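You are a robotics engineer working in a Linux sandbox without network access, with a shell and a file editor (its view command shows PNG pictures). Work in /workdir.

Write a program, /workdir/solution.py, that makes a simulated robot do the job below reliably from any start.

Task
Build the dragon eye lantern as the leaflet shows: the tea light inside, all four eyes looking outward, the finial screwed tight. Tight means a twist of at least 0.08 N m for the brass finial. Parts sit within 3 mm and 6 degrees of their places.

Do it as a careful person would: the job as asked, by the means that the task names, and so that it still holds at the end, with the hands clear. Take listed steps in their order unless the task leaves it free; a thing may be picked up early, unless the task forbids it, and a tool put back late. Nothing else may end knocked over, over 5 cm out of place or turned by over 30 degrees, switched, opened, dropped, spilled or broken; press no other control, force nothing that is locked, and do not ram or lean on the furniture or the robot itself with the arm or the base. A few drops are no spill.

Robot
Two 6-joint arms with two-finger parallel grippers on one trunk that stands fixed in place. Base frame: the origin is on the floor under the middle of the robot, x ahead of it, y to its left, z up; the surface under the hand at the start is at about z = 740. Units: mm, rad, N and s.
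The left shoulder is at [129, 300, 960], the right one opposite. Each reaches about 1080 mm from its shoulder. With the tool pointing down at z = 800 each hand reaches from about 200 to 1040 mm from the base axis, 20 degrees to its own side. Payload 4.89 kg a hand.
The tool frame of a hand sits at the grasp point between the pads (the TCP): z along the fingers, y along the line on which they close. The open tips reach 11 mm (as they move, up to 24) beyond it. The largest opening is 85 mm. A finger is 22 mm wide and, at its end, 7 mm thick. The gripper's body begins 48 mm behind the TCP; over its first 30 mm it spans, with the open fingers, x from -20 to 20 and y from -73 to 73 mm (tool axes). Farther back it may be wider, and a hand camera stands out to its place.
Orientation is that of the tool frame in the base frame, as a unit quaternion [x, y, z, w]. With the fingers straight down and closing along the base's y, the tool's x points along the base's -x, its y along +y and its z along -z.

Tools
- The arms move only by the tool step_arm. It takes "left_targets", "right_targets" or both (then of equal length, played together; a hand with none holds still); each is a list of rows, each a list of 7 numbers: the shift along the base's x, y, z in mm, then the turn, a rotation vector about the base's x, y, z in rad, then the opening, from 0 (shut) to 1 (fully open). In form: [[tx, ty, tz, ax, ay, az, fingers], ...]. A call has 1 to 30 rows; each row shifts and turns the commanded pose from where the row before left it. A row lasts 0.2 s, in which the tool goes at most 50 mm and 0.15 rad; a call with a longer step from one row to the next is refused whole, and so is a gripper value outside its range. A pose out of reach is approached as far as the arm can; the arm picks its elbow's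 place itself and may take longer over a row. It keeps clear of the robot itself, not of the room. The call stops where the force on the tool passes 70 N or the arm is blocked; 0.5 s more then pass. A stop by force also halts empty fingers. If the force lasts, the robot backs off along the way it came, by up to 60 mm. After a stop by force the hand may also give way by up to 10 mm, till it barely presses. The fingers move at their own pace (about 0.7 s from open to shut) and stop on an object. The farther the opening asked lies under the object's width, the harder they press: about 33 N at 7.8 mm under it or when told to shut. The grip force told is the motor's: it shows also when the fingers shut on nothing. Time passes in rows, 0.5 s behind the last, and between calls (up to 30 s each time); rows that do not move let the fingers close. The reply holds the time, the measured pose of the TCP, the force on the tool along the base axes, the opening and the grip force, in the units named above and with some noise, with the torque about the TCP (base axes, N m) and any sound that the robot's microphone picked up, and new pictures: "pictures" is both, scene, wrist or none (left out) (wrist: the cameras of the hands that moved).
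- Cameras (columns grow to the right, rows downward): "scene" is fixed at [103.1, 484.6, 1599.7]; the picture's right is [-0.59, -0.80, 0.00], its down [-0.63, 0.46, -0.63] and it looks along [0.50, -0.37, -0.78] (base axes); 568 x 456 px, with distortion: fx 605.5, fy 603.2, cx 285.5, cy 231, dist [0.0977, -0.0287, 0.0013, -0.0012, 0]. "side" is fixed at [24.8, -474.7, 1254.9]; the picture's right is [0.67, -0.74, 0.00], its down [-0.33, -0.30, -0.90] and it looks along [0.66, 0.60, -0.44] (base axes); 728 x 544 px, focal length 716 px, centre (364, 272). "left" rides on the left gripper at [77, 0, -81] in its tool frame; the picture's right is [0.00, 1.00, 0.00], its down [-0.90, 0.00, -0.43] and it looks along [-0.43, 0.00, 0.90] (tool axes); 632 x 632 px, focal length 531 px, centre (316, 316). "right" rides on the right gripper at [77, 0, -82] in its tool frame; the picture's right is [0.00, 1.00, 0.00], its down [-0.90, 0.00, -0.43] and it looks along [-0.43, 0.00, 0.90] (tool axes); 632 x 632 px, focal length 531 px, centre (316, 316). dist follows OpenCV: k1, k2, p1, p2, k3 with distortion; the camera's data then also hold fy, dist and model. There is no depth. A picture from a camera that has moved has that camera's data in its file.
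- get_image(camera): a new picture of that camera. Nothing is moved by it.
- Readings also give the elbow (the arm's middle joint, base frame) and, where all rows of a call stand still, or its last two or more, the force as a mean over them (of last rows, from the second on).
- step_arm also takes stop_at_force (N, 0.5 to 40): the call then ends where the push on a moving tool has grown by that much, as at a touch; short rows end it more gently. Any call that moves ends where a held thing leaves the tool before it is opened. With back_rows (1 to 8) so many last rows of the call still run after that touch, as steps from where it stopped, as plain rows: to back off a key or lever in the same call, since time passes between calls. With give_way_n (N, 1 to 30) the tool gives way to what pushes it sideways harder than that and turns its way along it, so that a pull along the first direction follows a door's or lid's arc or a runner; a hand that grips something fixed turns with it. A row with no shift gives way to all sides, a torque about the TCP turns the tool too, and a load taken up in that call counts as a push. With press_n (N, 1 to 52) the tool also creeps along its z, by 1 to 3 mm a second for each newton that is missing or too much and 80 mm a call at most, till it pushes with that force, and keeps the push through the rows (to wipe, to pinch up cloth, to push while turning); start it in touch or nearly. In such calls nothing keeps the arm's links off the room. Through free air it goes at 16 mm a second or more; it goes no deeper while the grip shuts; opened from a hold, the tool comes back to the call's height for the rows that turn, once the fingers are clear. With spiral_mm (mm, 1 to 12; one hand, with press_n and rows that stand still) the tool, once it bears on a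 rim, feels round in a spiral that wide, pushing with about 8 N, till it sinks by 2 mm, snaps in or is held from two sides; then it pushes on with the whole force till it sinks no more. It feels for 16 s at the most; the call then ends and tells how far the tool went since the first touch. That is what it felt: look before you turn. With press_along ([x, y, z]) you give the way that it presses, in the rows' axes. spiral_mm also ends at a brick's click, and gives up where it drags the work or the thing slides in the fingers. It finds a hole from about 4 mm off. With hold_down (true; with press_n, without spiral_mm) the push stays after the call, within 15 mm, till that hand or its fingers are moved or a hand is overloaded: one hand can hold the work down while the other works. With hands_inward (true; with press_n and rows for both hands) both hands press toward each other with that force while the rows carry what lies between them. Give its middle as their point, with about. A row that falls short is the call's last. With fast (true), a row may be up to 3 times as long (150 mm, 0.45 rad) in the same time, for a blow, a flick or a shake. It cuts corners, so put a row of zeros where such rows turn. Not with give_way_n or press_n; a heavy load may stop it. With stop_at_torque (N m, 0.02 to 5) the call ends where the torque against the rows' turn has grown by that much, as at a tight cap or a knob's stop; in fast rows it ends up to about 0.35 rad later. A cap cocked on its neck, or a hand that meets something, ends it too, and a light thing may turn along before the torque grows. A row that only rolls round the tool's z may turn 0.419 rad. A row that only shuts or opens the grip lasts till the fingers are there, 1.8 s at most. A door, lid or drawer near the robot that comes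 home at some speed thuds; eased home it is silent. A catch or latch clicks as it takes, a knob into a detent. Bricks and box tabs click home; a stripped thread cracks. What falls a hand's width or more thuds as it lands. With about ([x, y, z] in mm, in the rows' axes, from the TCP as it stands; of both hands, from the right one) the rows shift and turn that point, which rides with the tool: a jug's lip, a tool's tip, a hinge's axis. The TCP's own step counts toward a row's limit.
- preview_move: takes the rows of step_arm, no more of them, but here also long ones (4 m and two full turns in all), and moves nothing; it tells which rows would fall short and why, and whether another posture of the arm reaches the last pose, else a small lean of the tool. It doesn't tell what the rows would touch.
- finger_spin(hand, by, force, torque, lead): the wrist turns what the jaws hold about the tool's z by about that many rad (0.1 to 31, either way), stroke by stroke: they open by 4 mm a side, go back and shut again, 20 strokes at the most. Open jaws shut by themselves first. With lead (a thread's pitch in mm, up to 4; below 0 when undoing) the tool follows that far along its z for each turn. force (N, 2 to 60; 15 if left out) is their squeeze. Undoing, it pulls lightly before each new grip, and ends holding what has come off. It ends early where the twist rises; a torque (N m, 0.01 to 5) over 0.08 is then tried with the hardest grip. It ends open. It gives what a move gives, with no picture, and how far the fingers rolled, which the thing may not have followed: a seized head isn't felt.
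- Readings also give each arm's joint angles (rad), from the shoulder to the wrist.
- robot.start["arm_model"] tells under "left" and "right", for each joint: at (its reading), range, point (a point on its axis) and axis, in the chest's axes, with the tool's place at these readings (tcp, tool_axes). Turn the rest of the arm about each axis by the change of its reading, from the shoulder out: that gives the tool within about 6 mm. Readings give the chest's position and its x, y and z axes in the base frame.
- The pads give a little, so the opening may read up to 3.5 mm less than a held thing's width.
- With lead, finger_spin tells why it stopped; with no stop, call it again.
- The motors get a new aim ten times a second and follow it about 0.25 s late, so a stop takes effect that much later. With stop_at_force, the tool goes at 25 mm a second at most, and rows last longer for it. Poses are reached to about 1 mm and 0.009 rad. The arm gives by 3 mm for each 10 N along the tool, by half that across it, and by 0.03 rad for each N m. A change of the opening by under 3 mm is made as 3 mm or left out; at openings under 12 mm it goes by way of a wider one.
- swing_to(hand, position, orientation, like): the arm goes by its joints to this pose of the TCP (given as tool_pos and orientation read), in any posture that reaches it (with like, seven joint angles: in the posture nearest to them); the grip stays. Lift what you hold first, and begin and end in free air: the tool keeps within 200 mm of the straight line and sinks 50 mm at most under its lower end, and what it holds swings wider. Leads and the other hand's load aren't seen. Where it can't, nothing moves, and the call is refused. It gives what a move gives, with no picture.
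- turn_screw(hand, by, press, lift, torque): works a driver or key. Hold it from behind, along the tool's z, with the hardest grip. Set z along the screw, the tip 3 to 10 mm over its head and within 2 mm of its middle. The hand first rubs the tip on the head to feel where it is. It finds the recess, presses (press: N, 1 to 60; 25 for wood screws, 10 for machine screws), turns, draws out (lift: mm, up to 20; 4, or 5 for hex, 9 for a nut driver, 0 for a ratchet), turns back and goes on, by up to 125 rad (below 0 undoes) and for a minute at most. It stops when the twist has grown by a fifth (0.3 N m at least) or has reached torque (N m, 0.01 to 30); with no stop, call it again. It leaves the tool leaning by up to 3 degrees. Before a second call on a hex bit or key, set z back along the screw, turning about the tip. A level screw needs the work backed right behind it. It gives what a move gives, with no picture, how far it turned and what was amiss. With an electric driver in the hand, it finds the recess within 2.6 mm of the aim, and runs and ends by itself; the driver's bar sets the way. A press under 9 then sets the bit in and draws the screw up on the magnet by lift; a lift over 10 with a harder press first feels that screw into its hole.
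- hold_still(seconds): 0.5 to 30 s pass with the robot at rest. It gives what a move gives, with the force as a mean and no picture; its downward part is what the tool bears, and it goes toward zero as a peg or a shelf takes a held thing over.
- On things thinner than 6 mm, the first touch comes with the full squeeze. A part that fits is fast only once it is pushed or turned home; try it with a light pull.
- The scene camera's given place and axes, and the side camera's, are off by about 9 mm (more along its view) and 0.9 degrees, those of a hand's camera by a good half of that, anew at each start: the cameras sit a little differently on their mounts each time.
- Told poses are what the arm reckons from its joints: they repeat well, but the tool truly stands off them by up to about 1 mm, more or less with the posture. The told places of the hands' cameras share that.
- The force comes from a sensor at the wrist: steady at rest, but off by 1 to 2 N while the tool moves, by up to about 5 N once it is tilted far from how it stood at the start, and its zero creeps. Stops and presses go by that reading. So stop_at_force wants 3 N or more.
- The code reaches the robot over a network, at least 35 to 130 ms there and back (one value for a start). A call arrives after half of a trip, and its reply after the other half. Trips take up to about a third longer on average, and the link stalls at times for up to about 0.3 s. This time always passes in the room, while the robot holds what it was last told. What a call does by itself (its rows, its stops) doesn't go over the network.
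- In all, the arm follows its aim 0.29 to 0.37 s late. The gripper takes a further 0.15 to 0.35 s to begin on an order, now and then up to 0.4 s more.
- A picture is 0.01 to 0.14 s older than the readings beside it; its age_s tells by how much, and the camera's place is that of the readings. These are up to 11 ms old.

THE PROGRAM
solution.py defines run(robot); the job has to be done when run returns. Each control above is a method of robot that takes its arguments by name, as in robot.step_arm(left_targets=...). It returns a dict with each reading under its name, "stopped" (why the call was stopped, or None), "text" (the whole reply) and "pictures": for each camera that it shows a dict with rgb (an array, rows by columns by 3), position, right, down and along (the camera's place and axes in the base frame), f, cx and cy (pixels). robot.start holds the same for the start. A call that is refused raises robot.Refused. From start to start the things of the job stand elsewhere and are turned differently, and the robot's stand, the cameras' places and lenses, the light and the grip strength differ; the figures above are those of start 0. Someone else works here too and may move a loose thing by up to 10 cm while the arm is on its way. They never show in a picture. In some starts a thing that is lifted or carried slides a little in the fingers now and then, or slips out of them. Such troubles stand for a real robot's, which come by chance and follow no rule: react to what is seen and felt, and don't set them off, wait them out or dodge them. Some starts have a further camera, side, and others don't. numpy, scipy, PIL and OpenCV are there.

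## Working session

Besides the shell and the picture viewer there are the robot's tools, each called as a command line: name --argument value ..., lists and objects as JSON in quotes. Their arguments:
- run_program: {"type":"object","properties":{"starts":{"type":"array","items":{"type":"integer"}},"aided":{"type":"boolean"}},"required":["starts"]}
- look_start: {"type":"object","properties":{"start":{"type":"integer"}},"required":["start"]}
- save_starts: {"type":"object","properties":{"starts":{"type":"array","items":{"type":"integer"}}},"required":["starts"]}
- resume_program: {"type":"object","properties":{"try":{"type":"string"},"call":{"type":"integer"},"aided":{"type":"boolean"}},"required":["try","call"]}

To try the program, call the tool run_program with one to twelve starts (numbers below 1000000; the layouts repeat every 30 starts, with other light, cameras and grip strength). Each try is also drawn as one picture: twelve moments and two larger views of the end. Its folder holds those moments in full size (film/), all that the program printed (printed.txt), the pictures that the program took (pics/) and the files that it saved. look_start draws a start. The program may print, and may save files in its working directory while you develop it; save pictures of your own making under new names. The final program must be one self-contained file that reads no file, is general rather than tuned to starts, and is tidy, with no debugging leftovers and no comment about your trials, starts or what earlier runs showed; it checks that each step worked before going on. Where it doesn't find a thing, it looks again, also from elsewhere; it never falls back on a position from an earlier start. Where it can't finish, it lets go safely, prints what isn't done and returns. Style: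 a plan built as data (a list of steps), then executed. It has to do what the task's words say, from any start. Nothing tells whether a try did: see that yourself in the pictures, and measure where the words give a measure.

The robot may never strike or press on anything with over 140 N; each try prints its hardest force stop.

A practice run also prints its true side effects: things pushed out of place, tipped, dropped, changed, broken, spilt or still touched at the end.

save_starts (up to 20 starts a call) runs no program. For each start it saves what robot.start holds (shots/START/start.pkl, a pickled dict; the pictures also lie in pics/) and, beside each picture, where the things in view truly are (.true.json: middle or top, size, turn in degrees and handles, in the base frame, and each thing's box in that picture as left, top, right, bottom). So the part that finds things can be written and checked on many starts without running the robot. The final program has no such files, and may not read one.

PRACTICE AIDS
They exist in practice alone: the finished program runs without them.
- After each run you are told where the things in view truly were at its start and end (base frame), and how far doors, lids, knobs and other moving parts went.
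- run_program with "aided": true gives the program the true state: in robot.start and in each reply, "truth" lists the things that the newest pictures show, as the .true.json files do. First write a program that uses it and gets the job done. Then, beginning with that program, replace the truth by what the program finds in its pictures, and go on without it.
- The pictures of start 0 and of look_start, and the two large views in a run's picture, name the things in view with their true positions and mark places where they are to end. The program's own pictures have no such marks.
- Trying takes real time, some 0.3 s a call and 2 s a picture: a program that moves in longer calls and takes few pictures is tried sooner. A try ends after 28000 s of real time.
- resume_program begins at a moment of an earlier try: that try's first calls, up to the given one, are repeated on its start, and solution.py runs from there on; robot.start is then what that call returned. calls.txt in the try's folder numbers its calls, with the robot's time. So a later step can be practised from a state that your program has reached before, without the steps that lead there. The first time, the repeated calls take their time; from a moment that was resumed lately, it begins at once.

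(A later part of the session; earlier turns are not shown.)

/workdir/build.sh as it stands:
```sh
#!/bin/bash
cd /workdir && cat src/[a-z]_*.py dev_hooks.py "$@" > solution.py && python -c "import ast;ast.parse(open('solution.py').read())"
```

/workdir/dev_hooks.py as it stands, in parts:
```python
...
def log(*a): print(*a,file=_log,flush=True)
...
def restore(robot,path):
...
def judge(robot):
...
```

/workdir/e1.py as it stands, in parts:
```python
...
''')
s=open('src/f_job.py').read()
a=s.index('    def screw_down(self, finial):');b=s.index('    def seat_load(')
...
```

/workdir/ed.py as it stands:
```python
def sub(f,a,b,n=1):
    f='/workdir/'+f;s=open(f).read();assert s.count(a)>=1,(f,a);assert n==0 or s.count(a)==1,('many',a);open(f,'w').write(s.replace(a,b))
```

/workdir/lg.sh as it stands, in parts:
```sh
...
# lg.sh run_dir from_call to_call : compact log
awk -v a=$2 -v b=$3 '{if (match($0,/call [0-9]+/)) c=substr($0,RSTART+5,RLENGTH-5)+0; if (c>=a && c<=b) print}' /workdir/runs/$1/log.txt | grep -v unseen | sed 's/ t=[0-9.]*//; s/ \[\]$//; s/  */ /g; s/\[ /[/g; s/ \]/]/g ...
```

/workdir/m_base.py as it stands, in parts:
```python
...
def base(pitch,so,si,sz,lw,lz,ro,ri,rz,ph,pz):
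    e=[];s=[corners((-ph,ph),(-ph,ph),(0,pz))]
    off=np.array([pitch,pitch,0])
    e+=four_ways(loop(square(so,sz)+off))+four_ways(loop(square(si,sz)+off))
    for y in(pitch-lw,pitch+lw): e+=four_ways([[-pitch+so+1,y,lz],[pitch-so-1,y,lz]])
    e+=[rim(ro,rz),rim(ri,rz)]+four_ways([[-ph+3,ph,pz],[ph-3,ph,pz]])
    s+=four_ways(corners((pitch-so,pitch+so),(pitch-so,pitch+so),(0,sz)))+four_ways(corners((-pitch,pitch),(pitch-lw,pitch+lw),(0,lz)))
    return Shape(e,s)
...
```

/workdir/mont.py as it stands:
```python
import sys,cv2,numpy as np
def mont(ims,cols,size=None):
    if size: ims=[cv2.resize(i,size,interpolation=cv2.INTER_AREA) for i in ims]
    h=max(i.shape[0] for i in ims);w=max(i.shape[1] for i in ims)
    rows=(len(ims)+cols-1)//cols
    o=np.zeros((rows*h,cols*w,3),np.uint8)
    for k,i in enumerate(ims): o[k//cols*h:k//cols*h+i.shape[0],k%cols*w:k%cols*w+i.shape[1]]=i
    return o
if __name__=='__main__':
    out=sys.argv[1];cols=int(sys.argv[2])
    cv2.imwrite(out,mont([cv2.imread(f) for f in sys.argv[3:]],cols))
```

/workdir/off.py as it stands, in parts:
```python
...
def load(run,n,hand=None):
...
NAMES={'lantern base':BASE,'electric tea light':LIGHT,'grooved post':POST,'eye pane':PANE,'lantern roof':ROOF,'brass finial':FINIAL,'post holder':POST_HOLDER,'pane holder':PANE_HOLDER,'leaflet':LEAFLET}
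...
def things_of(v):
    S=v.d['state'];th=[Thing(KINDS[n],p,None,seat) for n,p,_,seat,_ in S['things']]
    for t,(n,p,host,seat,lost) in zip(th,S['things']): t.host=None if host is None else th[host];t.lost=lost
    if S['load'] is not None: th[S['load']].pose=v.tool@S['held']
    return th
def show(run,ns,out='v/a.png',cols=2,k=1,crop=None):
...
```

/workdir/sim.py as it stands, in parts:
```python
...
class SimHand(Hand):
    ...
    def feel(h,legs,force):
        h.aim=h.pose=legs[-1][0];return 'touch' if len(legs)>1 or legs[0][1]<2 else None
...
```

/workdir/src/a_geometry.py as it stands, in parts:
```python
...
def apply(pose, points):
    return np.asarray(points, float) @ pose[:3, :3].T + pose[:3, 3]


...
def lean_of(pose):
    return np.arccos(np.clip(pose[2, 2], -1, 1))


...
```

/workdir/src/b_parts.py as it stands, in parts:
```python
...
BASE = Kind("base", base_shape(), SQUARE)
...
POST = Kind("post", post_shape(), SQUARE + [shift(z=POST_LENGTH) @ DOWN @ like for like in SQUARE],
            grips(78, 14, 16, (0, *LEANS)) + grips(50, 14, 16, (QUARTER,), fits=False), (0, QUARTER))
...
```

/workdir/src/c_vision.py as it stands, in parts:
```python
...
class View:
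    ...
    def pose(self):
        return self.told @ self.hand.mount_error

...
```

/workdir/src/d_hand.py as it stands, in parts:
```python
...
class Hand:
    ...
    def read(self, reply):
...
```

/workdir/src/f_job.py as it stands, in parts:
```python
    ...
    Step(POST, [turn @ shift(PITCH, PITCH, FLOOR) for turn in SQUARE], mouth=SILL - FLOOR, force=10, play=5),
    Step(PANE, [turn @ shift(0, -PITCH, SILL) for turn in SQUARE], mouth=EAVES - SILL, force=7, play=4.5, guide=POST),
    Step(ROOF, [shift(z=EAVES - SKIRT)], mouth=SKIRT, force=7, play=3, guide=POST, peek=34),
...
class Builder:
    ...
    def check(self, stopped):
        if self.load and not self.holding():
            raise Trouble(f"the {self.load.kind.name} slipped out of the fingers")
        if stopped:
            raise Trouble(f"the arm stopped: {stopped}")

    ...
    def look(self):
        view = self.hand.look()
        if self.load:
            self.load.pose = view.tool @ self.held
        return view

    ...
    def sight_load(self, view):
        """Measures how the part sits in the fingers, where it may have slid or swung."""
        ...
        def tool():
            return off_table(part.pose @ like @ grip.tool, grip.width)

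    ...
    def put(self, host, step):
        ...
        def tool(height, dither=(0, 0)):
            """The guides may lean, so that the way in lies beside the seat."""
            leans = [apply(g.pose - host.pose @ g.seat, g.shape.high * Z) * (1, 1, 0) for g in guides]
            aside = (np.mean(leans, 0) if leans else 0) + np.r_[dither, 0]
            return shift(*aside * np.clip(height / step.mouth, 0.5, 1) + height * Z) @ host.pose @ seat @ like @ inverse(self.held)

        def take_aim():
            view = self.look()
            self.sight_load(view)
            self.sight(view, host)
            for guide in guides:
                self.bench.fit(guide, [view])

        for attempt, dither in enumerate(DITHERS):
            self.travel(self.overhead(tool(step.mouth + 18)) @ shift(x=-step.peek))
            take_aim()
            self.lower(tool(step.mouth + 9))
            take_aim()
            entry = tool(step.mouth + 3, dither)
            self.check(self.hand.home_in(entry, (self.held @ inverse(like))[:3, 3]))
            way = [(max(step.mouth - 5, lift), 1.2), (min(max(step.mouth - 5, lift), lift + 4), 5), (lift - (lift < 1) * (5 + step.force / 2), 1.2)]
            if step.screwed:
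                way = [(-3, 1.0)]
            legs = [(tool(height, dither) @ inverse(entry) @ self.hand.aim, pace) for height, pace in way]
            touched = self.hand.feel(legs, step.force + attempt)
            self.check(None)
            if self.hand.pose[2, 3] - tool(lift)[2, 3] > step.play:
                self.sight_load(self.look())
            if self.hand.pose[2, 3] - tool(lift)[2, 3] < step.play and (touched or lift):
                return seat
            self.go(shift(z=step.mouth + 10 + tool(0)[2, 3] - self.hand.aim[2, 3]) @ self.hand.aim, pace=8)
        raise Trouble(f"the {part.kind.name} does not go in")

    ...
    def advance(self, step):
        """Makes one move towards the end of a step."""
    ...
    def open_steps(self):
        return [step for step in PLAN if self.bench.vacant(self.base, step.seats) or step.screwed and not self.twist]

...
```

```bash
cd /workdir && cat > att.py <<'EOF'
import glob,re,sys
for d in sorted(glob.glob('runs/%s_*'%sys.argv[1])):
    out=[];kind=None
    for l in open(d+'/log.txt'):
        if l.startswith('PICK'): kind=l.split()[1]
        if l.startswith('PUT'): out.append([kind,0])
        if l.strip().startswith('home'): out[-1][1]+=1
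    print(d[5:],' '.join(f'{k[:2]}{n}' for k,n in out))
EOF
python att.py 031; python att.py 030; grep -n "DROP pane" -A200 runs/031_start37/log.txt | grep -E "PICK|PUT|SET|feel|load|TROUB|spot|home" | sed 's/ t=[0-9.]*//; s/  */ /g' | cut -c1-190 | head -50
```

```text
031_start32 te1 po1 po1 po1 po1 pa1 pa1 pa1 pa1
031_start33 te1 po2 po1 po1 pa1 pa6 pa1 pa6 pa1 pa6 pa1 pa6 pa1 pa6 pa1
031_start34 te3
031_start35 te1 po1 po1 po2 po1 pa1 pa1 pa1 pa1 ro1 fi0
031_start36 te1 po1 po1 po1 po1 pa1 pa1 pa1 pa1 ro1 fi1
031_start37 te1 po1 po1 po1 po1 pa6 pa1 pa1 pa1 pa1 pa1 ro1 fi1
031_start38 te1 po1 po1 po2 po1 pa1 pa1 pa1 pa1 ro1 fi1
031_start39 te1 po1 po1 po2 po1 pa1 pa1 pa1 pa1
030_start12 te1 po1 po2 po1 po1 pa1 pa1 pa1 pa1 ro1 fi1
030_start19 te1 po1 po1 po1 po1 pa1 pa1 pa1 pa1 ro1 fi1
030_start20 te1 po1 po1 po1 po1 pa1 pa1 pa1 pa1 ro1 fi1
030_start21 te2 po1 po1 po1 po1 pa1 pa1 pa1 pa1 ro1 fi1
030_start22 te1 po1 po1 po1 po1 pa1 pa1 pa1 pa1 ro1 fi1
030_start23 te1 po1 po1 po1 po1 pa6 pa1 pa1 pa1 ro1 fi1
030_start24 te1 po1 po1 po1 po1 pa1 pa1 pa1 pa1 ro1 fi1
030_start25 te1 po1 po4 po1 po1 pa1 pa1 pa6 pa1 pa1 pa1 pa1 ro1 fi1
030_start26 te1 po1 po1 po1 po1 pa1 pa1 pa1 pa1 pa2 ro1 fi1
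030_start27 te1 po1 po1 po1 po1 pa1 pa1 pa1 pa1 ro1 fi1
030_start28 te1 po1 po1 po2 po1 pa1 pa1 pa1 pa1 ro1 fi1
030_start29 te1 po1 po1 po1 po1 pa1 pa1 pa1 pa1 ro1 fi1
163-TROUBLE the pane slipped out of the fingers n170 e0.81 t0.85 c0.73
171-PICK pane [561.36 320.72 752.13] rot [ 4.7 -2.83 -78.04] grip [ 0. 0. 88.5] rot [0. 0. 0.]
177- load n166 e0.56 t0.57 c0.72 [ 1.41 -8.11 2.7 ] [-6.28 -1.48 -0.66] held [-9.03 -0.08 85.06] rot [-0.13 -6.49 0.06]
178-PUT
180- load n169 e0.58 t0.69 c0.74 [-0.06 0.05 0.5 ] [ 0.07 0.13 -0.01] held [-8.9 -0.07 84.57] rot [-0.11 -6.34 0.07]
185- load n169 e0.56 t0.68 c0.75 [ 0.04 -0.06 -0.02] [-0.03 0.01 0. ] held [-8.96 -0.11 84.59] rot [-0.09 -6.35 0.07]
189- home [0.27 0.23 0.44] [0.27 0.51 0.44] [-0.19 0. -0.07]
190- feel 7N to 844.7 call 187 p=[627.3 84.3 859.5] F=[-0.5 1.4 -0.1] M=[-0.13 -0.06 0.03] w=3.9 gf=38.3 stop=row 25 : touch []
192- load n130 e0.59 t0.47 c0.78 [-0.03 0.01 -0.28] [-0. -0.03 -0.08] held [-8.96 -0.11 84.86] rot [-0.1 -6.37 0.14]
194- load n169 e0.56 t0.64 c0.72 [ 0.06 -0.11 0.27] [-0.06 -0. 0.02] held [-9.04 -0.17 84.59] rot [-0.05 -6.4 0.12]
199- load n169 e0.57 t0.68 c0.73 [ 0.1 -0.02 -0.12] [0.02 0.02 0.04] held [-9.15 -0.14 84.69] rot [-0.06 -6.37 0.08]
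203- home [ 0.23 -0.18 0.48] [ 0.27 -0.25 0.48] [ 0.05 0.03 -0.06]
204- feel 8N to 844.7 call 199 p=[628.3 83.5 859.7] F=[-1.4 1.6 0.6] M=[-0.14 0.03 0.03] w=3.9 gf=38.8 stop=row 25 : touch []
206- load n130 e0.57 t0.45 c0.73 [-0.03 0.01 -0.25] [-0. -0.03 -0.06] held [-9.15 -0.15 84.95] rot [-0.07 -6.39 0.14]
208- load n169 e0.57 t0.59 c0.74 [ 0.25 -0.15 0.08] [-0. 0.01 0.04] held [-9.43 -0.15 84.84] rot [-0.06 -6.39 0.1 ]
213- load n168 e0.58 t0.69 c0.76 [-0.13 0.06 -0.07] [ 0.11 0.21 -0. ] held [-9.3 -0.16 84.92] rot [-0.05 -6.15 0.1 ]
217- home [-0.25 -0.06 0.63] [ 0.07 -0.32 0.63] [0.18 0.21 0.24]
218- feel 9N to 845.0 call 211 p=[628.6 83.8 859.4] F=[-1.6 0.1 0.6] M=[-0.14 -0.01 -0.01] w=3.9 gf=38.9 stop=row 26 : touch []
220- load n128 e0.61 t0.59 c0.76 [0.06 0.04 0.08] [-0.01 0.01 -0.12] held [-9.33 -0.1 84.84] rot [-0.04 -6.15 0.22]
222- load n171 e0.59 t0.68 c0.80 [-0.26 -0.02 0.08] [0.02 0.16 0.04] held [-9.11 -0.24 84.78] rot [ 0.02 -6. 0.18]
227- load n167 e0.59 t0.69 c0.80 [ 0.13 -0.12 -0.11] [-0.04 -0.06 0.05] held [-9.29 -0.28 84.88] rot [ 0.03 -6.08 0.12]
231- home [-0.46 -0.18 -0.29] [-0.87 0.22 -0.29] [-0.26 -0.28 -0.16]
232- feel 10N to 844.6 call 223 p=[626.9 82.7 859.3] F=[-0.7 1.1 1.2] M=[-0.15 -0.06 0.01] w=3.9 gf=39.5 stop=row 28 : touch []
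234- load n127 e0.59 t0.61 c0.78 [ 0.01 -0.02 0.04] [ 0. -0.01 -0.04] held [-9.3 -0.29 84.83] rot [ 0.02 -6.08 0.16]
236- load n167 e0.59 t0.69 c0.74 [ 0.05 0.06 -0.04] [0.06 0.02 0.02] held [-9.32 -0.21 84.87] rot [-0.03 -6.03 0.14]
241- load n171 e0.58 t0.70 c0.73 [ 0.01 0.04 -0.14] [0.13 0.17 0.02] held [-9.32 -0.16 85.01] rot [-0.05 -5.82 0.12]
245- home [ 0.05 0.25 -0.05] [ 0.38 0.19 -0.05] [0.04 0.22 0.08]
246- feel 11N to 844.8 call 235 p=[628.7 82.7 859.3] F=[-1.1 1.4 1.1] M=[-0.17 -0.07 0.02] w=3.9 gf=38.8 stop=row 27 : touch []
248- load n132 e0.57 t0.55 c0.71 [ 0.02 -0.01 0.1 ] [-0.01 -0.01 -0.04] held [-9.34 -0.17 84.91] rot [-0.06 -5.83 0.16]
250- load n170 e0.60 t0.64 c0.76 [-0.01 -0.01 -0.16] [0.09 0.18 0.04] held [-9.35 -0.18 85.07] rot [-0.04 -5.63 0.12]
255- load n169 e0.63 t0.73 c0.76 [-0.09 0.08 -0. ] [0.1 0.15 0.02] held [-9.24 -0.16 85.08] rot [-0.05 -5.46 0.1 ]
259- home [-0.59 0.15 0.41] [-0.92 0.27 0.4 ] [-0.08 -0.22 -0.05]
260- feel 12N to 845.1 call 247 p=[627.3 83.2 936.3] F=[ 0.1 0.9 -0.1] M=[-0.11 0.02 0.02] w=3.9 gf=39.2 stop=row 9 : touch []
262- load n173 e0.59 t0.69 c0.76 [-1.7 1.01 -0.04] [ 0.84 1.43 -0.01] held [-7.27 -0.15 85.31] rot [-0.05 -3.8 0.12]
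263-TROUBLE the pane does not go in n173 e0.59 t0.69 c0.76
264-PUT
266- load n171 e0.53 t0.67 c0.71 [-0.02 -0.05 -0.2 ] [-0.04 0.01 0.03] held [-7.33 -0.19 85.51] rot [-0.03 -3.84 0.09]
269- load n171 e0.53 t0.67 c0.81 [-0.05 0.05 0.1 ] [ 0.22 0.07 -0.01] held [-7.25 -0.23 85.41] rot [-0.01 -3.61 0.11]
271- home [0.14 0.25 1.29] [0.05 0.71 1.28] [-0.32 -0.06 0.21]
272- feel 5N to 830.4 call 260 p=[556. 323. 842.7] F=[0.2 0.3 0.8] M=[-0.06 0.03 0.01] w=3.9 gf=39.5 stop=row 12 : touch []
279-PICK pane [561.25 321.31 752.06] rot [ 5.15 -4.25 -77.94] grip [ 0. 0. 88.5] rot [0. 0. 0.]
285- load n170 e0.82 t0.87 c0.72 [-0.24 -0.14 0.64] [ 0. 0.02 -0.09] held [ 0.51 -0.2 87.66] rot [0.02 0. 0.09]
286-PUT
288- load n168 e0.80 t0.83 c0.77 [0. 0.05 0.07] [ 0.05 -0.03 -0.03] held [ 0.53 -0.15 87.59] rot [-0.03 -0. 0.12]
293- load n168 e0.80 t0.86 c0.77 [ 0.01 -0.01 -0.15] [ 0.01 0.01 -0.01] held [ 0.52 -0.16 87.74] rot [-0.03 0.01 0.13]
297- home [ 0.07 0.27 -0.08] [ 0.15 0.56 -0.08] [-0.19 0.05 0.17]
298- feel 7N to 847.3 call 284 p=[630.5 81.6 856.3] F=[-0.5 0.7 1.9] M=[-0.09 0. 0.02] w=3.9 gf=38.9 stop=row 30 : touch []
309-PICK pane [609.37 331.01 752.14] rot [ 2.8 -1.9 -78.24] grip [ 0. 0. 88.5] rot [ 0. 0. 180.]
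315- load n167 e0.84 t0.89 c0.87 [ 0.29 -0.24 0.88] [-0.11 -0.09 -0.15] held [ 0.38 -0.28 86.96] rot [ -0.21 0.11 -179.85]
316-PUT
```

```bash
cd /workdir && cat > t.py <<'EOF'
exec(open('off.py').read())
R=sys.argv[1]
for n in range(int(sys.argv[2]),int(sys.argv[3])):
    v=load('runs/'+R,n);S=v.d['state']
    if S['load'] is None: print(n,'-');continue
    th=things_of(v);p=th[S['load']];base=[t for t in th if t.kind is BASE][0]
    T=[t for t in v.d['truth'] if NAMES.get(t['name']) is p.kind]
    if not T: print(n,'no truth');continue
    t=min(T,key=lambda t:np.linalg.norm(t['centre']-p.middle))
    print(n,S['calls'],'z %.1f'%v.tool[2,3],'true-believed (tool axes)',(t['centre']-p.middle)@v.tool[:3,:3],'tilt',t['tilt'],'bel %.1f'%np.degrees(lean_of(p.pose)),'foot',t['foot_top_z'],'in base',apply(inverse(base.pose),t['centre']))
EOF
grep -n "look" runs/031_start37/log.txt | sed -n '45,50p' | cut -c1-60; python t.py 031_start37 47 70
```

```text
179:  look 44 call 179 t=359.9 at [627.53  84.66 955.09] rot
184:  look 45 call 182 t=363.3 at [628.67  85.01 945.84] rot
191:  look 46 call 188 t=374.5 at [627.25  84.58 859.37] rot
193:  look 47 call 191 t=380.1 at [628.74  84.3  954.9 ] rot
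198:  look 48 call 194 t=383.6 at [628.83  83.31 945.59] rot
205:  look 49 call 200 t=394.6 at [628.41  83.9  859.38] rot
47 191 z 954.9 true-believed (tool axes) [-3.85 -1.93  2.55] tilt 6 bel 0.1 foot [863.0, 954.0] in base [-45.28  -3.32 167.9 ]
48 194 z 945.6 true-believed (tool axes) [-4.03 -0.59  2.49] tilt 6 bel 0.1 foot [854.0, 944.0] in base [-44.64  -3.46 159.06]
49 200 z 859.4 true-believed (tool axes) [-3.62 -1.39  2.21] tilt 6 bel 0.0 foot [768.0, 858.0] in base [-45.03  -2.72  73.06]
50 203 z 955.0 true-believed (tool axes) [-3.56 -1.24  2.54] tilt 6 bel 0.1 foot [863.0, 953.0] in base [-45.03  -2.72 168.06]
51 206 z 945.9 true-believed (tool axes) [-2.99 -1.29  2.59] tilt 6 bel 0.1 foot [854.0, 944.0] in base [-44.97  -2.5  158.99]
52 212 z 859.2 true-believed (tool axes) [-3.93 -1.25  1.79] tilt 5 bel 0.3 foot [768.0, 857.0] in base [-44.36  -3.12  73.06]
53 215 z 954.8 true-believed (tool axes) [-3.26 -1.32  2.55] tilt 6 bel 0.4 foot [863.0, 953.0] in base [-44.89  -2.26 168.06]
54 218 z 946.1 true-believed (tool axes) [-3.57 -1.08  1.85] tilt 5 bel 0.2 foot [855.0, 944.0] in base [-45.28  -3.23 160.11]
55 224 z 858.9 true-believed (tool axes) [-2.86 -1.46  2.64] tilt 5 bel 0.3 foot [768.0, 857.0] in base [-46.13  -1.48  72.19]
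56 227 z 954.3 true-believed (tool axes) [-3.77 -0.83  1.92] tilt 6 bel 0.3 foot [863.0, 953.0] in base [-45.09  -3.19 168.19]
57 230 z 945.5 true-believed (tool axes) [-3.07 -1.55  2.23] tilt 6 bel 0.1 foot [854.0, 944.0] in base [-45.36  -3.28 159.25]
58 236 z 858.9 true-believed (tool axes) [-3.56 -1.07  2.46] tilt 5 bel 0.1 foot [768.0, 857.0] in base [-45.32  -3.23  72.17]
59 239 z 954.7 true-believed (tool axes) [-2.55 -0.91  2.42] tilt 5 bel 0.2 foot [863.0, 953.0] in base [-44.99  -1.86 168.17]
60 242 z 946.2 true-believed (tool axes) [-2.93 -1.85  1.76] tilt 5 bel 0.4 foot [855.0, 944.0] in base [-45.7   -2.5  160.18]
61 248 z 936.3 true-believed (tool axes) [-2.43 -1.34  1.88] tilt 7 bel 0.1 foot [844.0, 935.0] in base [-45.08   0.02 150.08]
62 252 z 952.5 true-believed (tool axes) [-3.35 -1.38  1.97] tilt 6 bel 2.9 foot [861.0, 951.0] in base [124.55 182.73 166.08]
63 255 z 861.9 true-believed (tool axes) [-2.47 -1.35  1.17] tilt 6 bel 2.9 foot [771.0, 860.0] in base [124.05 183.6   76.08]
64 -
65 -
66 274 z 955.8 true-believed (tool axes) [ 0.16 -2.23 -0.32] tilt 6 bel 6.1 foot [867.0, 951.0] in base [124.24 187.2  169.08]
67 276 z 957.0 true-believed (tool axes) [-0.4  -1.01 -0.22] tilt 0 bel 0.3 foot [869.0, 952.0] in base [-44.22   0.53 171.08]
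68 279 z 948.1 true-believed (tool axes) [-0.35 -1.31 -0.09] tilt 0 bel 0.2 foot [860.0, 943.0] in base [-45.26   0.03 162.07]
69 -
```

```bash
cd /workdir && cat > t2.py <<'EOF'
exec(open('off.py').read())
show('runs/031_start37',[42,43,47,49],cols=2,k=2,crop=(120,130,520,560))
EOF
python t2.py; sed -n 158,178p runs/031_start37/log.txt | sed 's/ t=[0-9.]*//; s/  */ /g' | cut -c1-190
```

```text
 look 38 call 155 at [557.3 321.73 957.6 ] rot [ 2.45 -2.02 -78.12]
 load n170 e0.81 t0.85 c0.73 [-0.1 -0.09 0.5 ] [ 0.05 -0.06 -0.08] held [-0.68 -0.09 88.74] rot [-0.07 0.04 0.08]
DROP pane at 0.02 [564.31 316.13 868.97] rot [ 2.44 -2.12 -78.3 ]
 grip 14 call 157 p=[559.8 316.1 957.7] F=[ 0.1 0.6 -0.3] M=[-0.08 0. 0. ] w=14.0 gf=0.1 stop=None ['heard: thud']
 grip 0.0 call 159 p=[559.8 316.1 957.7] F=[-0.2 0.8 0. ] M=[-0.09 -0.03 0. ] w=0.0 gf=34.7 stop=None []
TROUBLE the pane slipped out of the fingers n170 e0.81 t0.85 c0.73
 grip 12 call 161 p=[559.8 316.1 957.7] F=[ 0. 0.8 -0.2] M=[-0.09 -0.02 -0.01] w=12.1 gf=0.1 stop=None []
FIND pane
 look 39 call 164 at [485.16 316.77 993.55] rot [-0.04 -0. -0.06]
 look 40 call 166 at [ 572.35 286.38 1029.42] rot [ 15.01 22.22 -67.39]
 look 41 call 168 at [532. 246.42 993.13] rot [-0.05 -0.01 68.71]
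 seated pane True pane holder
== call 168 cpu=86
PICK pane [561.36 320.72 752.13] rot [ 4.7 -2.83 -78.04] grip [ 0. 0. 88.5] rot [0. 0. 0.]
 look 42 call 170 at [553.14 318.95 892.47] rot [ 5. -2.75 -77.83]
 fit pane holder n308 e0.62 t0.62 c0.87 [ 0.02 0.01 -0.09] [ 0. 0. -0.03]
 fit pane n176 e0.45 t0.25 c0.77 [-0.62 -0.26 -0.01] [ 0.75 -2.16 0.16]
 grip -5.0 call 174 p=[552.7 319.5 839.6] F=[1. 0.1 0.2] M=[ 0.03 -0.07 0. ] w=3.9 gf=39.5 stop=None []
 look 43 call 177 at [552.43 320.17 955.35] rot [ 4.71 -3.22 -77.77]
 load n166 e0.56 t0.57 c0.72 [ 1.41 -8.11 2.7 ] [-6.28 -1.48 -0.66] held [-9.03 -0.08 85.06] rot [-0.13 -6.49 0.06]
PUT
```

View /workdir/v/a.png

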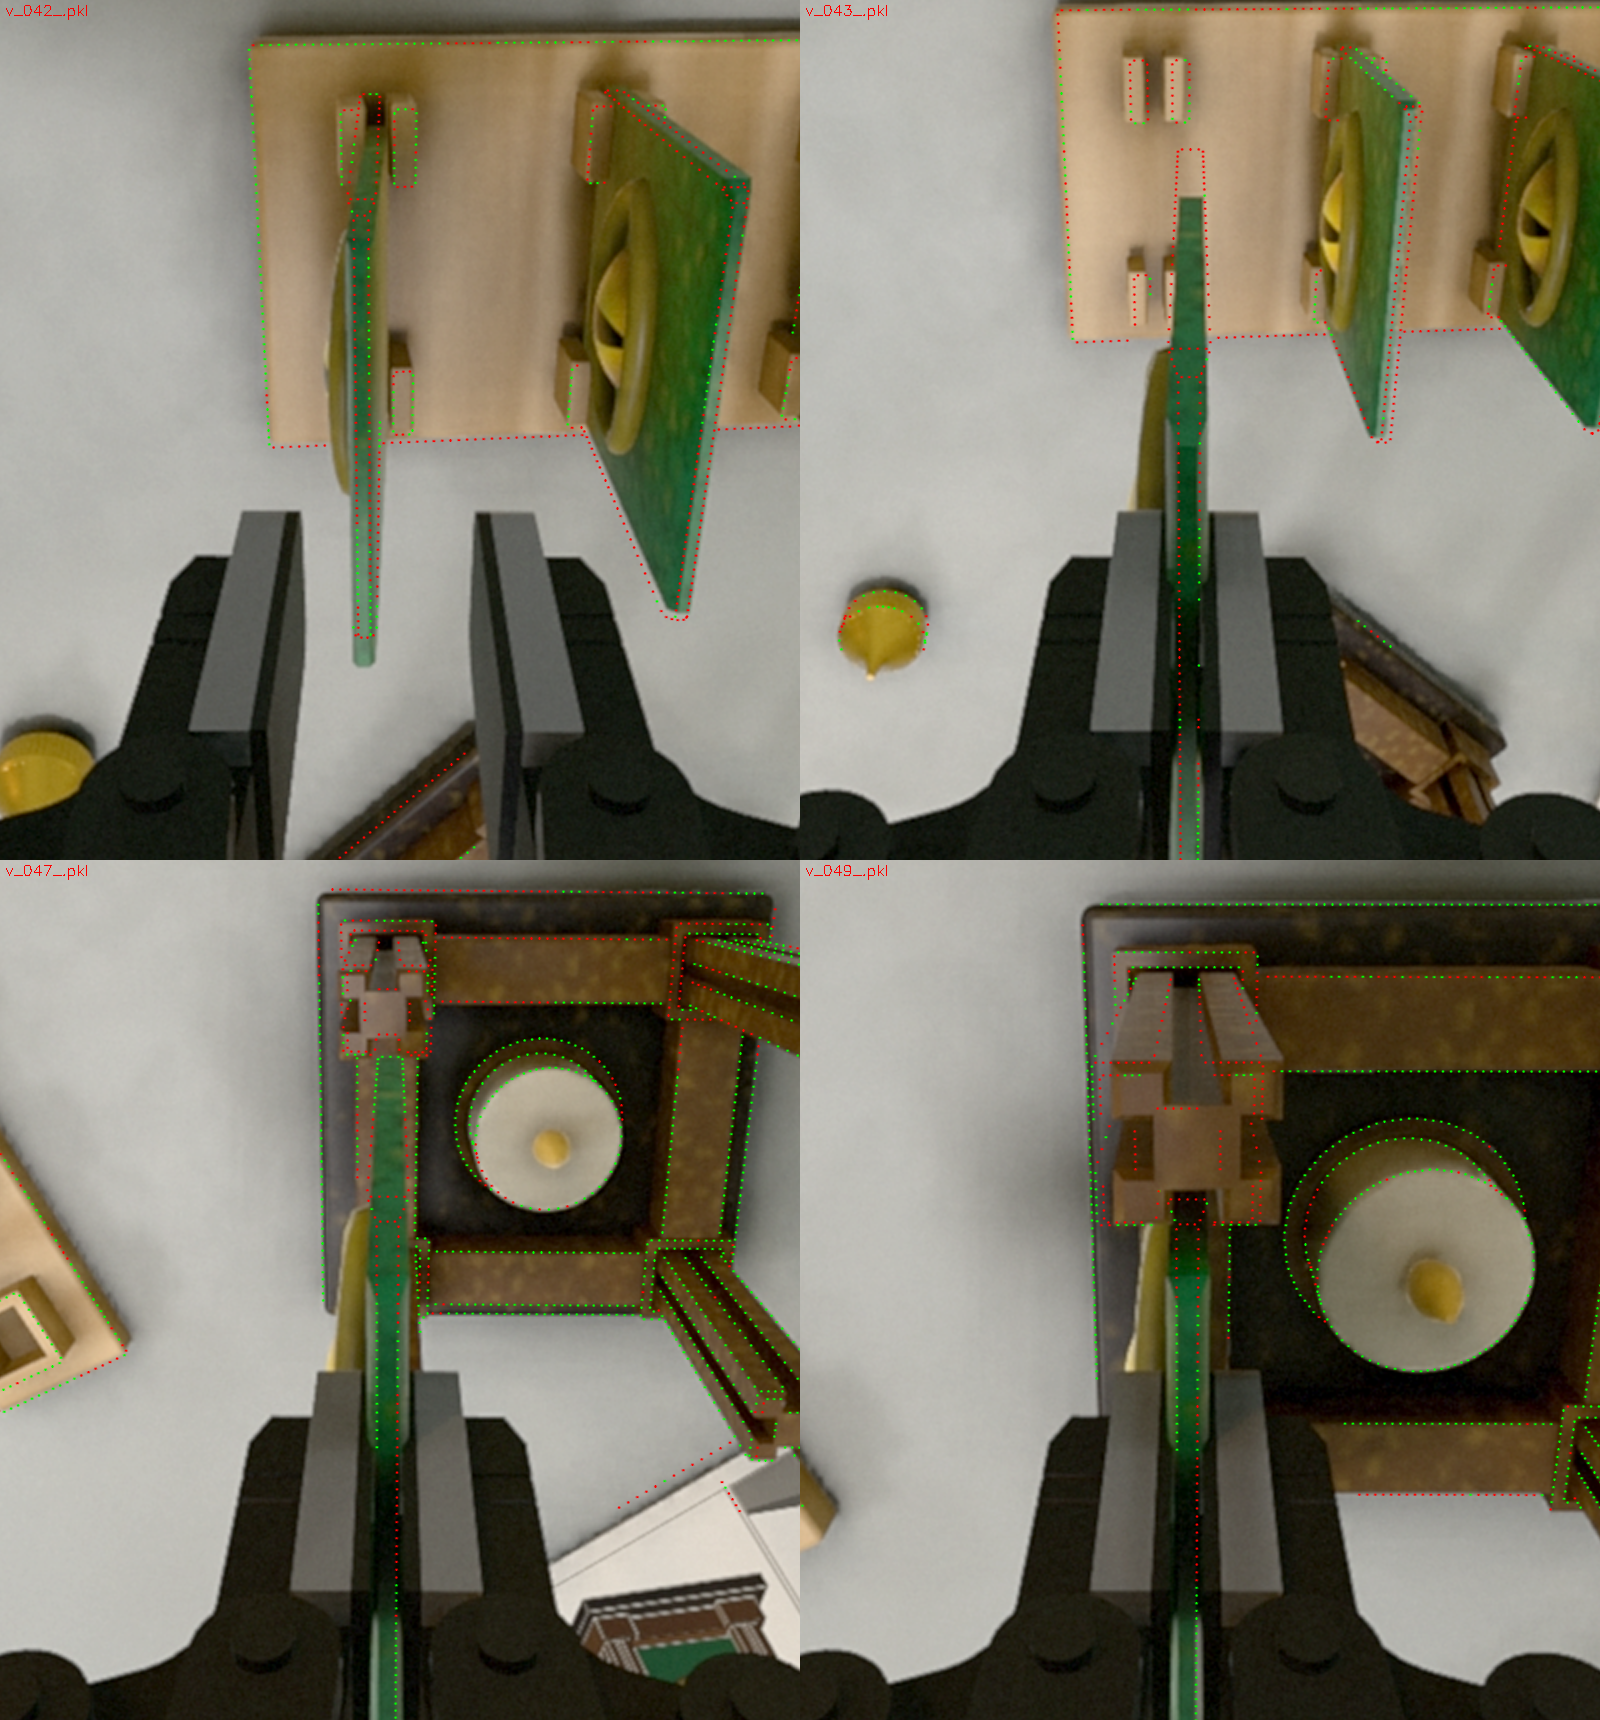

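```bash
cd /workdir && for s in 23 25 26; do echo == $s; awk '/PICK pane/{p=1} p' runs/030_start$s/log.txt | grep -E "PICK|feel|TROUB" | sed 's/ t=[0-9.]*//; s/  */ /g; s/M=.*stop=//' | cut -c1-110 | head -19; done
```

```text
== 23
PICK pane [624.55 369.89 752.06] rot [ 2.75 -2.1 -78.17] grip [ 0. 0. 88.5] rot [ 0. 0. 180.]
 feel 7N to 850.0 call 165 p=[695.2 274.7 939.8] F=[ 0.2 0. -1. ] row 9 : touch []
 feel 8N to 848.3 call 177 p=[694.5 273.5 936.9] F=[ 0.1 -0.1 -1. ] row 10 : touch []
 feel 9N to 846.7 call 190 p=[694.2 275.4 855. ] F=[-0.1 0.4 15.4] None []
 feel 10N to 846.5 call 202 p=[692.1 273.4 854.8] F=[ 0.9 1.6 14.1] None []
 feel 11N to 846.1 call 214 p=[694. 273.4 854.8] F=[-2.2 1.3 14. ] None []
 feel 12N to 845.5 call 226 p=[692.2 274.7 854.7] F=[ 0.8 -0.3 0.9] row 4 : touch []
PICK pane [672.58 382.19 752.01] rot [ 2.99 -2.05 -78.16] grip [ 0. 0. 88.5] rot [0. 0. 0.]
 feel 7N to 847.3 call 250 p=[707.9 191.2 855.8] F=[ 1.1 -0.2 0.2] row 30 : touch []
PICK pane [721.41 389.69 751.55] rot [ 2.84 -2.02 -78.32] grip [ 0. 0. 88.5] rot [0. 0. 0.]
 feel 7N to 846.9 call 274 p=[660.4 225. 855.5] F=[0. 0. 1.1] row 30 : touch []
PICK pane [770.58 399.59 751.36] rot [ 2.78 -1.94 -78.33] grip [ 0. 0. 88.5] rot [ 0. 0. 180.]
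 feel 7N to 847.3 call 299 p=[742.9 238. 855.6] F=[-0.4 -0.1 0.1] row 4 : touch []
PICK roof [714.07 -31.85 739.89] rot [ 0. 0. 39.58] grip [ 0. 0. 61.2] rot [0. 0. 0.]
 feel 7N to 897.0 call 326 p=[701.9 232.6 905.2] F=[ 0.6 -0.2 0.1] row 16 : touch []
PICK finial [529.78 401.15 740. ] rot [ 0. 0. -1.72] grip [ 0. 0. 26.07] rot [0. 0. 0.]
 feel 3N to 919.8 call 353 p=[701.3 232.3 929.7] F=[ 0.1 -0.2 -0.3] row 10 : touch []
 feel 15N to 920.2 call 377 p=[701.7 232.6 923.1] F=[-0.3 0.1 6.3] None []
 tw -0.018@52.5 tw 0.050@51.7 tw 0.075@50.3 tw 0.073@49.0 tw 0.068@47.8 tw 0.083@46.7 tw 0.095@45.4 tw 0.070@4
== 25
PICK pane [538.65 359.91 752.23] rot [ 2.6 -2.43 -100.21] grip [ 0. 0. 88.5] rot [ 0. 0. 180.]
 feel 7N to 848.8 call 201 p=[647. 223.3 857.2] F=[ 0.5 -0.9 0.9] row 30 : touch []
PICK pane [587.19 350.72 752.26] rot [ 2.73 -2.66 -100.54] grip [ 0. 0. 88.5] rot [0. 0. 0.]
 feel 7N to 847.9 call 225 p=[652.3 140.3 857.3] F=[ 0.2 -0.7 0.4] row 30 : touch []
PICK pane [652.05 140.75 774.03] rot [ 0.23 -0.69 4.12] grip [ 0. 0. 88.5] rot [0. 0. 0.]
 feel 7N to 848.8 call 249 p=[652.6 140. 862.8] F=[ 1.2 -0.7 0.4] row 26 : touch []
 feel 8N to 848.3 call 261 p=[652.9 140.2 943.4] F=[ 1.1 -0.8 -0.6] row 8 : touch []
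 feel 9N to 849.6 call 273 p=[653.5 140.9 942.9] F=[ 0.8 -0.8 0.7] row 8 : touch []
 feel 10N to 852.1 call 285 p=[652. 139.3 942.1] F=[ 0.5 -1.2 -0.9] row 9 : touch []
 feel 11N to 847.5 call 297 p=[653.4 139.1 939.4] F=[ 0.6 -1.2 -1.2] row 9 : touch []
 feel 12N to 851.0 call 310 p=[654.4 141.2 859.9] F=[-0.8 -1.4 17.4] None []
TROUBLE the pane does not go in n0 e0.00 t0.00 c0.00 unseen
 feel 5N to 836.2 call 322 p=[533.4 358.6 843.6] F=[ 1. -1.3 2.1] row 16 : touch []
PICK pane [538.2 359.73 752.18] rot [ 3.47 -5.01 -100.23] grip [ 0. 0. 88.5] rot [0. 0. 0.]
 feel 7N to 845.5 call 346 p=[652.7 140.2 856.3] F=[ 1. -0.5 0.7] row 30 : touch []
PICK pane [637. 340.9 752.19] rot [ 2.7 -2.87 -100.49] grip [ 0. 0. 88.5] rot [ 0. 0. 180.]
 feel 7N to 847.7 call 371 p=[691.3 185.3 856.4] F=[ 1.4 -0.4 1.1] row 4 : touch []
PICK pane [685.65 332.49 751.78] rot [ 2.49 -2.61 -100.09] grip [ 0. 0. 88.5] rot [0. 0. 0.]
 feel 7N to 849.1 call 395 p=[607.5 179.3 857.7] F=[ 1.3 -1. 0.6] row 30 : touch []
== 26
PICK pane [539.1 316.38 751.02] rot [ 3.16 -0.99 -75.6 ] grip [ 0. 0. 88.5] rot [0. 0. 0.]
 feel 7N to 846.1 call 165 p=[623.6 115.1 855.3] F=[ 0.1 -0.1 0.4] row 30 : touch []
PICK pane [588.9 329.31 750.95] rot [ 2.68 -2.01 -76.04] grip [ 0. 0. 88.5] rot [ 0. 0. 180.]
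 feel 7N to 848.4 call 189 p=[591.5 192.3 856.3] F=[0.7 0.1 0.8] row 30 : touch []
PICK pane [637.06 339.9 751.2 ] rot [ 3.38 -0.84 -76.25] grip [ 0. 0. 88.5] rot [0. 0. 0.]
 feel 7N to 848.0 call 213 p=[567.7 138.2 856.7] F=[ 0.7 -0.5 0.4] row 30 : touch []
PICK pane [568.63 138.76 779.76] rot [ 0.24 -0.58 -68.69] grip [ 0. 0. 88.5] rot [0. 0. 0.]
 feel 7N to 861.6 call 238 p=[569.3 138.1 868.5] F=[-0.4 -0.1 1. ] row 4 : touch []
PICK pane [685.61 351.76 750.93] rot [ 3.03 -1.07 -76.18] grip [ 0. 0. 88.5] rot [ 0. 0. 180.]
 feel 7N to 850.7 call 262 p=[645.8 169.4 866. ] F=[ 0.5 0. -1.1] row 25 : touch []
 feel 8N to 848.8 call 275 p=[646.8 169.7 856.6] F=[ 1.8 -2.4 1.3] row 4 : touch []
PICK roof [ 445.15 -233.76 739.64] rot [ 0. 0. 76.17] grip [ 0. 0. 61.2] rot [0. 0. 0.]
 feel 7N to 896.8 call 302 p=[607.6 153.9 905.3] F=[-0.4 -0.3 0.8] row 16 : touch []
PICK finial [522.57 453.35 740.02] rot [ 0. 0. -5.16] grip [ 0. 0. 26.07] rot [0. 0. 0.]
 feel 3N to 920.0 call 329 p=[607.9 154. 929.4] F=[ 0. -0.5 0.3] row 11 : touch []
 feel 15N to 919.6 call 353 p=[607.9 153.9 922.2] F=[-0.7 0.1 6.7] None []
 tw 0.005@44.3 tw 0.080@43.4 tw 0.112@42.1 tw 0.183@40.9 tw -0.015@43.5 feel 15N to 922.6 call 379 p=[608. 154
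```

```bash
cd /workdir && python - <<'EOF'
from ed import sub
sub('src/f_job.py','''            touched = self.hand.feel(legs, step.force + attempt)
            self.check(None)
            if self.hand.pose[2, 3] - tool(lift)[2, 3] > step.play:
                self.sight_load(self.look())
            if self.hand.pose[2, 3] - tool(lift)[2, 3] < step.play and (touched or lift):
                return seat
''','''            self.hand.feel(legs, step.force + attempt)
            self.check(None)
            if not is_in():
                self.sight_load(self.look())
            if is_in():
                return seat
''')
sub('src/f_job.py','''        def take_aim():''','''        def is_in():
            return -5 < self.hand.pose[2, 3] - tool(lift)[2, 3] < step.play

        def take_aim():''')
sub('src/f_job.py','lift + 4), 5), (lift','lift + 4), 8), (lift')
sub('src/f_job.py','force=7, play=4.5, guide=POST','force=7, play=11, guide=POST')
EOF
cat > x_res.py <<'EOF'

def run(robot):
    b=restore(robot,'/workdir/runs/031_start37/s_0168.pkl')
    for _ in range(1):
        try: b.advance(b.open_steps()[0])
        except Trouble as t: print(t)
    judge(robot)
EOF
./build.sh x_res.py; ls runs/031_start37/s_*
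```

```text
runs/031_start37/s_0023.pkl
runs/031_start37/s_0050.pkl
runs/031_start37/s_0074.pkl
runs/031_start37/s_0098.pkl
runs/031_start37/s_0122.pkl
runs/031_start37/s_0146.pkl
runs/031_start37/s_0168.pkl
runs/031_start37/s_0265.pkl
runs/031_start37/s_0289.pkl
runs/031_start37/s_0313.pkl
runs/031_start37/s_0337.pkl
runs/031_start37/s_0361.pkl
runs/031_start37/s_0386.pkl
runs/031_start37/s_0413.pkl
runs/031_start37/s_0438.pkl
```

resume_program --try "031_start37" --call 168 --aided true

```text
start 37: the program ran to its end; ended at 381 s after 28 calls; force stops 0; side effects: none; picture: runs/032_start37/film.png
truly, at the start (base frame, mm): lantern base middle [650.0, 119.0, 754.0], turned -122.0 degrees; electric tea light middle [698.0, -86.0, 761.0], turned 126.0 degrees; grooved post middle [481.0, -31.0, 802.0], turned -95.0 degrees; eye pane middle [556.0, 321.0, 793.0], turned -78.0 degrees; grooved post middle [529.0, -35.0, 802.0], turned -95.0 degrees; eye pane middle [605.0, 331.0, 793.0], turned -78.0 degrees; grooved post middle [576.0, -39.0, 802.0], turned -95.0 degrees; eye pane middle [654.0, 342.0, 793.0], turned -78.0 degrees; grooved post middle [624.0, -43.0, 802.0], turned -95.0 degrees; eye pane middle [703.0, 352.0, 793.0], turned -78.0 degrees; lantern roof middle [638.0, -234.0, 772.0], turned -152.0 degrees; brass finial middle [504.0, 157.0, 755.0], turned -80.0 degrees; post holder middle [552.0, -37.0, 753.0], turned -95.0 degrees; pane holder middle [635.0, 338.0, 753.0], turned -78.0 degrees; spacer pillar middle [530.0, -365.0, 776.0], turned -90.0 degrees; nylon bush middle [478.0, -356.0, 761.0], turned -90.0 degrees
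truly, at the end (base frame, mm): lantern base middle [650.0, 119.0, 754.0], turned -122.0 degrees; electric tea light middle [650.0, 119.0, 773.0], turned 131.0 degrees; grooved post middle [664.0, 61.0, 802.0], turned -121.0 degrees; eye pane middle [625.0, 81.0, 809.0], turned -31.0 degrees; grooved post middle [592.0, 105.0, 802.0], turned -121.0 degrees; eye pane middle [605.0, 331.0, 793.0], turned -78.0 degrees; grooved post middle [708.0, 133.0, 802.0], turned -122.0 degrees; eye pane middle [654.0, 341.0, 793.0], turned -78.0 degrees; grooved post middle [636.0, 177.0, 802.0], turned -122.0 degrees; eye pane middle [703.0, 352.0, 793.0], turned -78.0 degrees; lantern roof middle [638.0, -234.0, 772.0], turned -152.0 degrees; brass finial middle [504.0, 157.0, 755.0], turned -80.0 degrees; post holder middle [552.0, -37.0, 753.0], turned -95.0 degrees; leaflet middle [879.0, 120.0, 873.0], turned -86.0 degrees; pane holder middle [635.0, 337.0, 753.0], turned -78.0 degrees; thick washer middle [478.0, -494.0, 759.0], turned -90.0 degrees
```

```bash
cd /workdir && tail -14 runs/032_start37/log.txt | sed 's/ t=[0-9.]*//; s/  */ /g' | cut -c1-200
```

```text
 fit post n92 e0.92 t0.94 c0.93 [0.05 0.16 0.02] [-0.02 -0.01 -0.08]
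 fit post n0 e0.00 t0.00 c0.00 unseen [0. 0. 0.] [0. 0. 0.]
 home [-0.43 -0.49 -0.41] [-0.61 -0.66 -0.41] [ 0.12 -0.12 -0.01]
 feel 7N to 844.4 call 188 p=[627.6 84.1 859.6] F=[-1.8 1.1 0.5] M=[-0.09 -0.07 0.03] w=3.9 gf=38.6 stop=row 19 : touch []
 grip 12 call 189 p=[627.6 84.1 859.6] F=[-0.1 0.7 -0.2] M=[-0.08 -0.03 0.03] w=12.1 gf=0.1 stop=None []
 grip 85.0 call 192 p=[628.1 83.8 899.6] F=[ 0. 0.2 -1. ] M=[-0.01 0. -0.01] w=85.0 gf=0.0 stop=None []
 look 4 call 193 at [628.18 84.37 899.49] rot [ 1.79 6.25 -31.83]
 fit base n676 e0.86 t0.86 c0.96 [-0.18 -0.42 -0.04] [0. 0. 0.19]
 fit pane n122 e0.78 t0.87 c0.86 [-0.16 0.07 0.02] [-0.28 -0.58 0.39]
 fit post n222 e0.90 t0.86 c0.92 [-0.27 0.11 0.02] [-0.08 0.01 0.11]
 fit post n100 e0.95 t0.93 c0.98 [ 0.14 0.2 -0. ] [-0.07 0.21 0.02]
 fit post n126 e0.90 t0.90 c0.79 [-0.28 0.07 0.13] [-0.07 -0.08 0.08]
 fit post n119 e0.90 t0.88 c0.89 [ 0.04 0.09 -0.16] [-0.04 -0.07 0.04]
JUDGE light 0.5/-0/0, post 0.7/1/0, post 0.7/1/0, post 0.7/0/0, post 0.7/0/0, pane 1.7/1/0, pane 188.1/134/3, pane 186.2/134/3, pane 198.4/134/3, roof 368.3/-30/0, inial 218.5/0/0 cpu=5
```

```bash
cd /workdir && grep -nE "seated post True|spot post True" -B6 runs/031_start33/log.txt | sed 's/ t=[0-9.]*//; s/  */ /g' | cut -c1-170 | head -30;  grep -nE "FIND|spot finial|TROUB|PICK fin|SET" runs/031_start35/log.txt | sed 's/ t=[0-9.]*//; s/  */ /g' | cut -c1-170
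```

```text
288- candidates post ['0.75 [328. 95. 740.] 0', '0.72 [328. 95. 740.] 0', '0.72 [331. 94. 740.] 0', '0.69 [328. 165. 740.] 0']
289- candidates post ['0.83 [274. 184. 755.] 10', '0.83 [321. 93. 732.] 7', '0.82 [321. 93. 732.] 7', '0.79 [324. 94. 737.] 5']
290- spot post False n647 e0.26 t0.24 c0.98 BAD [595.66 110.9 868.23] rot [-0.4 0.06 3.78]
291- look 117 call 290 at [305.49 273.51 994.59] rot [-0.18 -0.01 0.13]
292- look 118 call 292 at [ 390.21 303.65 1029.84] rot [-15.18 22.24 67.67]
293- look 119 call 294 at [ 390.44 242.03 1029.41] rot [ 15.31 22.24 -67.64]
294: seated post True base
39: spot finial True n79 e0.73 t0.74 c0.89 [425.6 200.12 740.01] rot [0. 0. 0.]
319:PICK finial [425.6 200.12 740.01] rot [0. 0. 0.] grip [-5.41 0. 26.49] rot [ 0. -17.19 0. ]
327:SET DOWN
331:PICK finial [390. 320. 740.] rot [ 0. 0. 45.] grip [ 0. 0. 26.07] rot [0. 0. 0.]
342:TROUBLE the finial slipped out of the fingers n98 e0.91 t0.86 c0.70
344:FIND finial
352: spot finial True n108 e0.66 t0.63 c0.83 [394.56 205.43 740.02] rot [0. 0. 4.26]
354:PICK finial [394.56 205.43 740.02] rot [0. 0. 4.26] grip [ 0. 0. 26.07] rot [0. 0. 0.]
359:TROUBLE the finial is not where it should be n121 e0.42 t0.41 c0.83 BAD
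360:FIND finial
368: spot finial True n121 e0.54 t0.52 c0.83 [395.67 205.24 740. ] rot [-0. 0. 4.33]
370:PICK finial [395.67 205.24 740. ] rot [-0. 0. 4.33] grip [ 0. 0. 26.07] rot [0. 0. 0.]
375:TROUBLE the finial is not where it should be n121 e0.39 t0.39 c0.90 BAD
376:FIND finial
384: spot finial True n129 e0.59 t0.58 c0.86 [395.65 205.38 740.01] rot [ -0. -0. -21.45]
386:PICK finial [395.65 205.38 740.01] rot [ -0. -0. -21.45] grip [ 0. 0. 26.07] rot [0. 0. 0.]
396:TROUBLE the finial does not sit right in the fingers n92 e0.42 t0.42 c0.54 BAD
397:SET DOWN
401:PICK finial [770. 460. 740.] rot [ 0. 0. 15.] grip [ 0. 0. 26.07] rot [0. 0. 0.]
404:TROUBLE the finial is not where it should be n78 e0.40 t0.40 c0.89 BAD
405:FIND finial
413: spot finial True n135 e0.54 t0.50 c0.87 [773.99 460.2 744.49] rot [ 38.73 -32.41 -83.81]
415:PICK finial [773.99 460.2 744.49] rot [ 38.73 -32.41 -83.81] grip [ 0. 0. 26.07] rot [0. 0. 0.]
420:TROUBLE the finial is not where it should be n124 e0.32 t0.29 c0.81 BAD
421:FIND finial
429: spot finial True n196 e0.55 t0.56 c0.85 [776.72 461.21 754.65] rot [ 71.95 -68.07 -66.05]
431:PICK finial [776.72 461.21 754.65] rot [ 71.95 -68.07 -66.05] grip [14.08 0. 23.23] rot [ 0. 44.69 0. ]
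434:TROUBLE the finial is not where it should be n84 e0.41 t0.39 c0.76 BAD
435:FIND finial
443: spot finial True n134 e0.57 t0.59 c0.88 [774.42 459.93 742.67] rot [ 40.81 -31.36 -87.55]
445:PICK finial [774.42 459.93 742.67] rot [ 40.81 -31.36 -87.55] grip [ 0. 0. 26.07] rot [0. 0. 0.]
451:TROUBLE the finial slipped out of the fingers n110 e0.46 t0.46 c0.90
```

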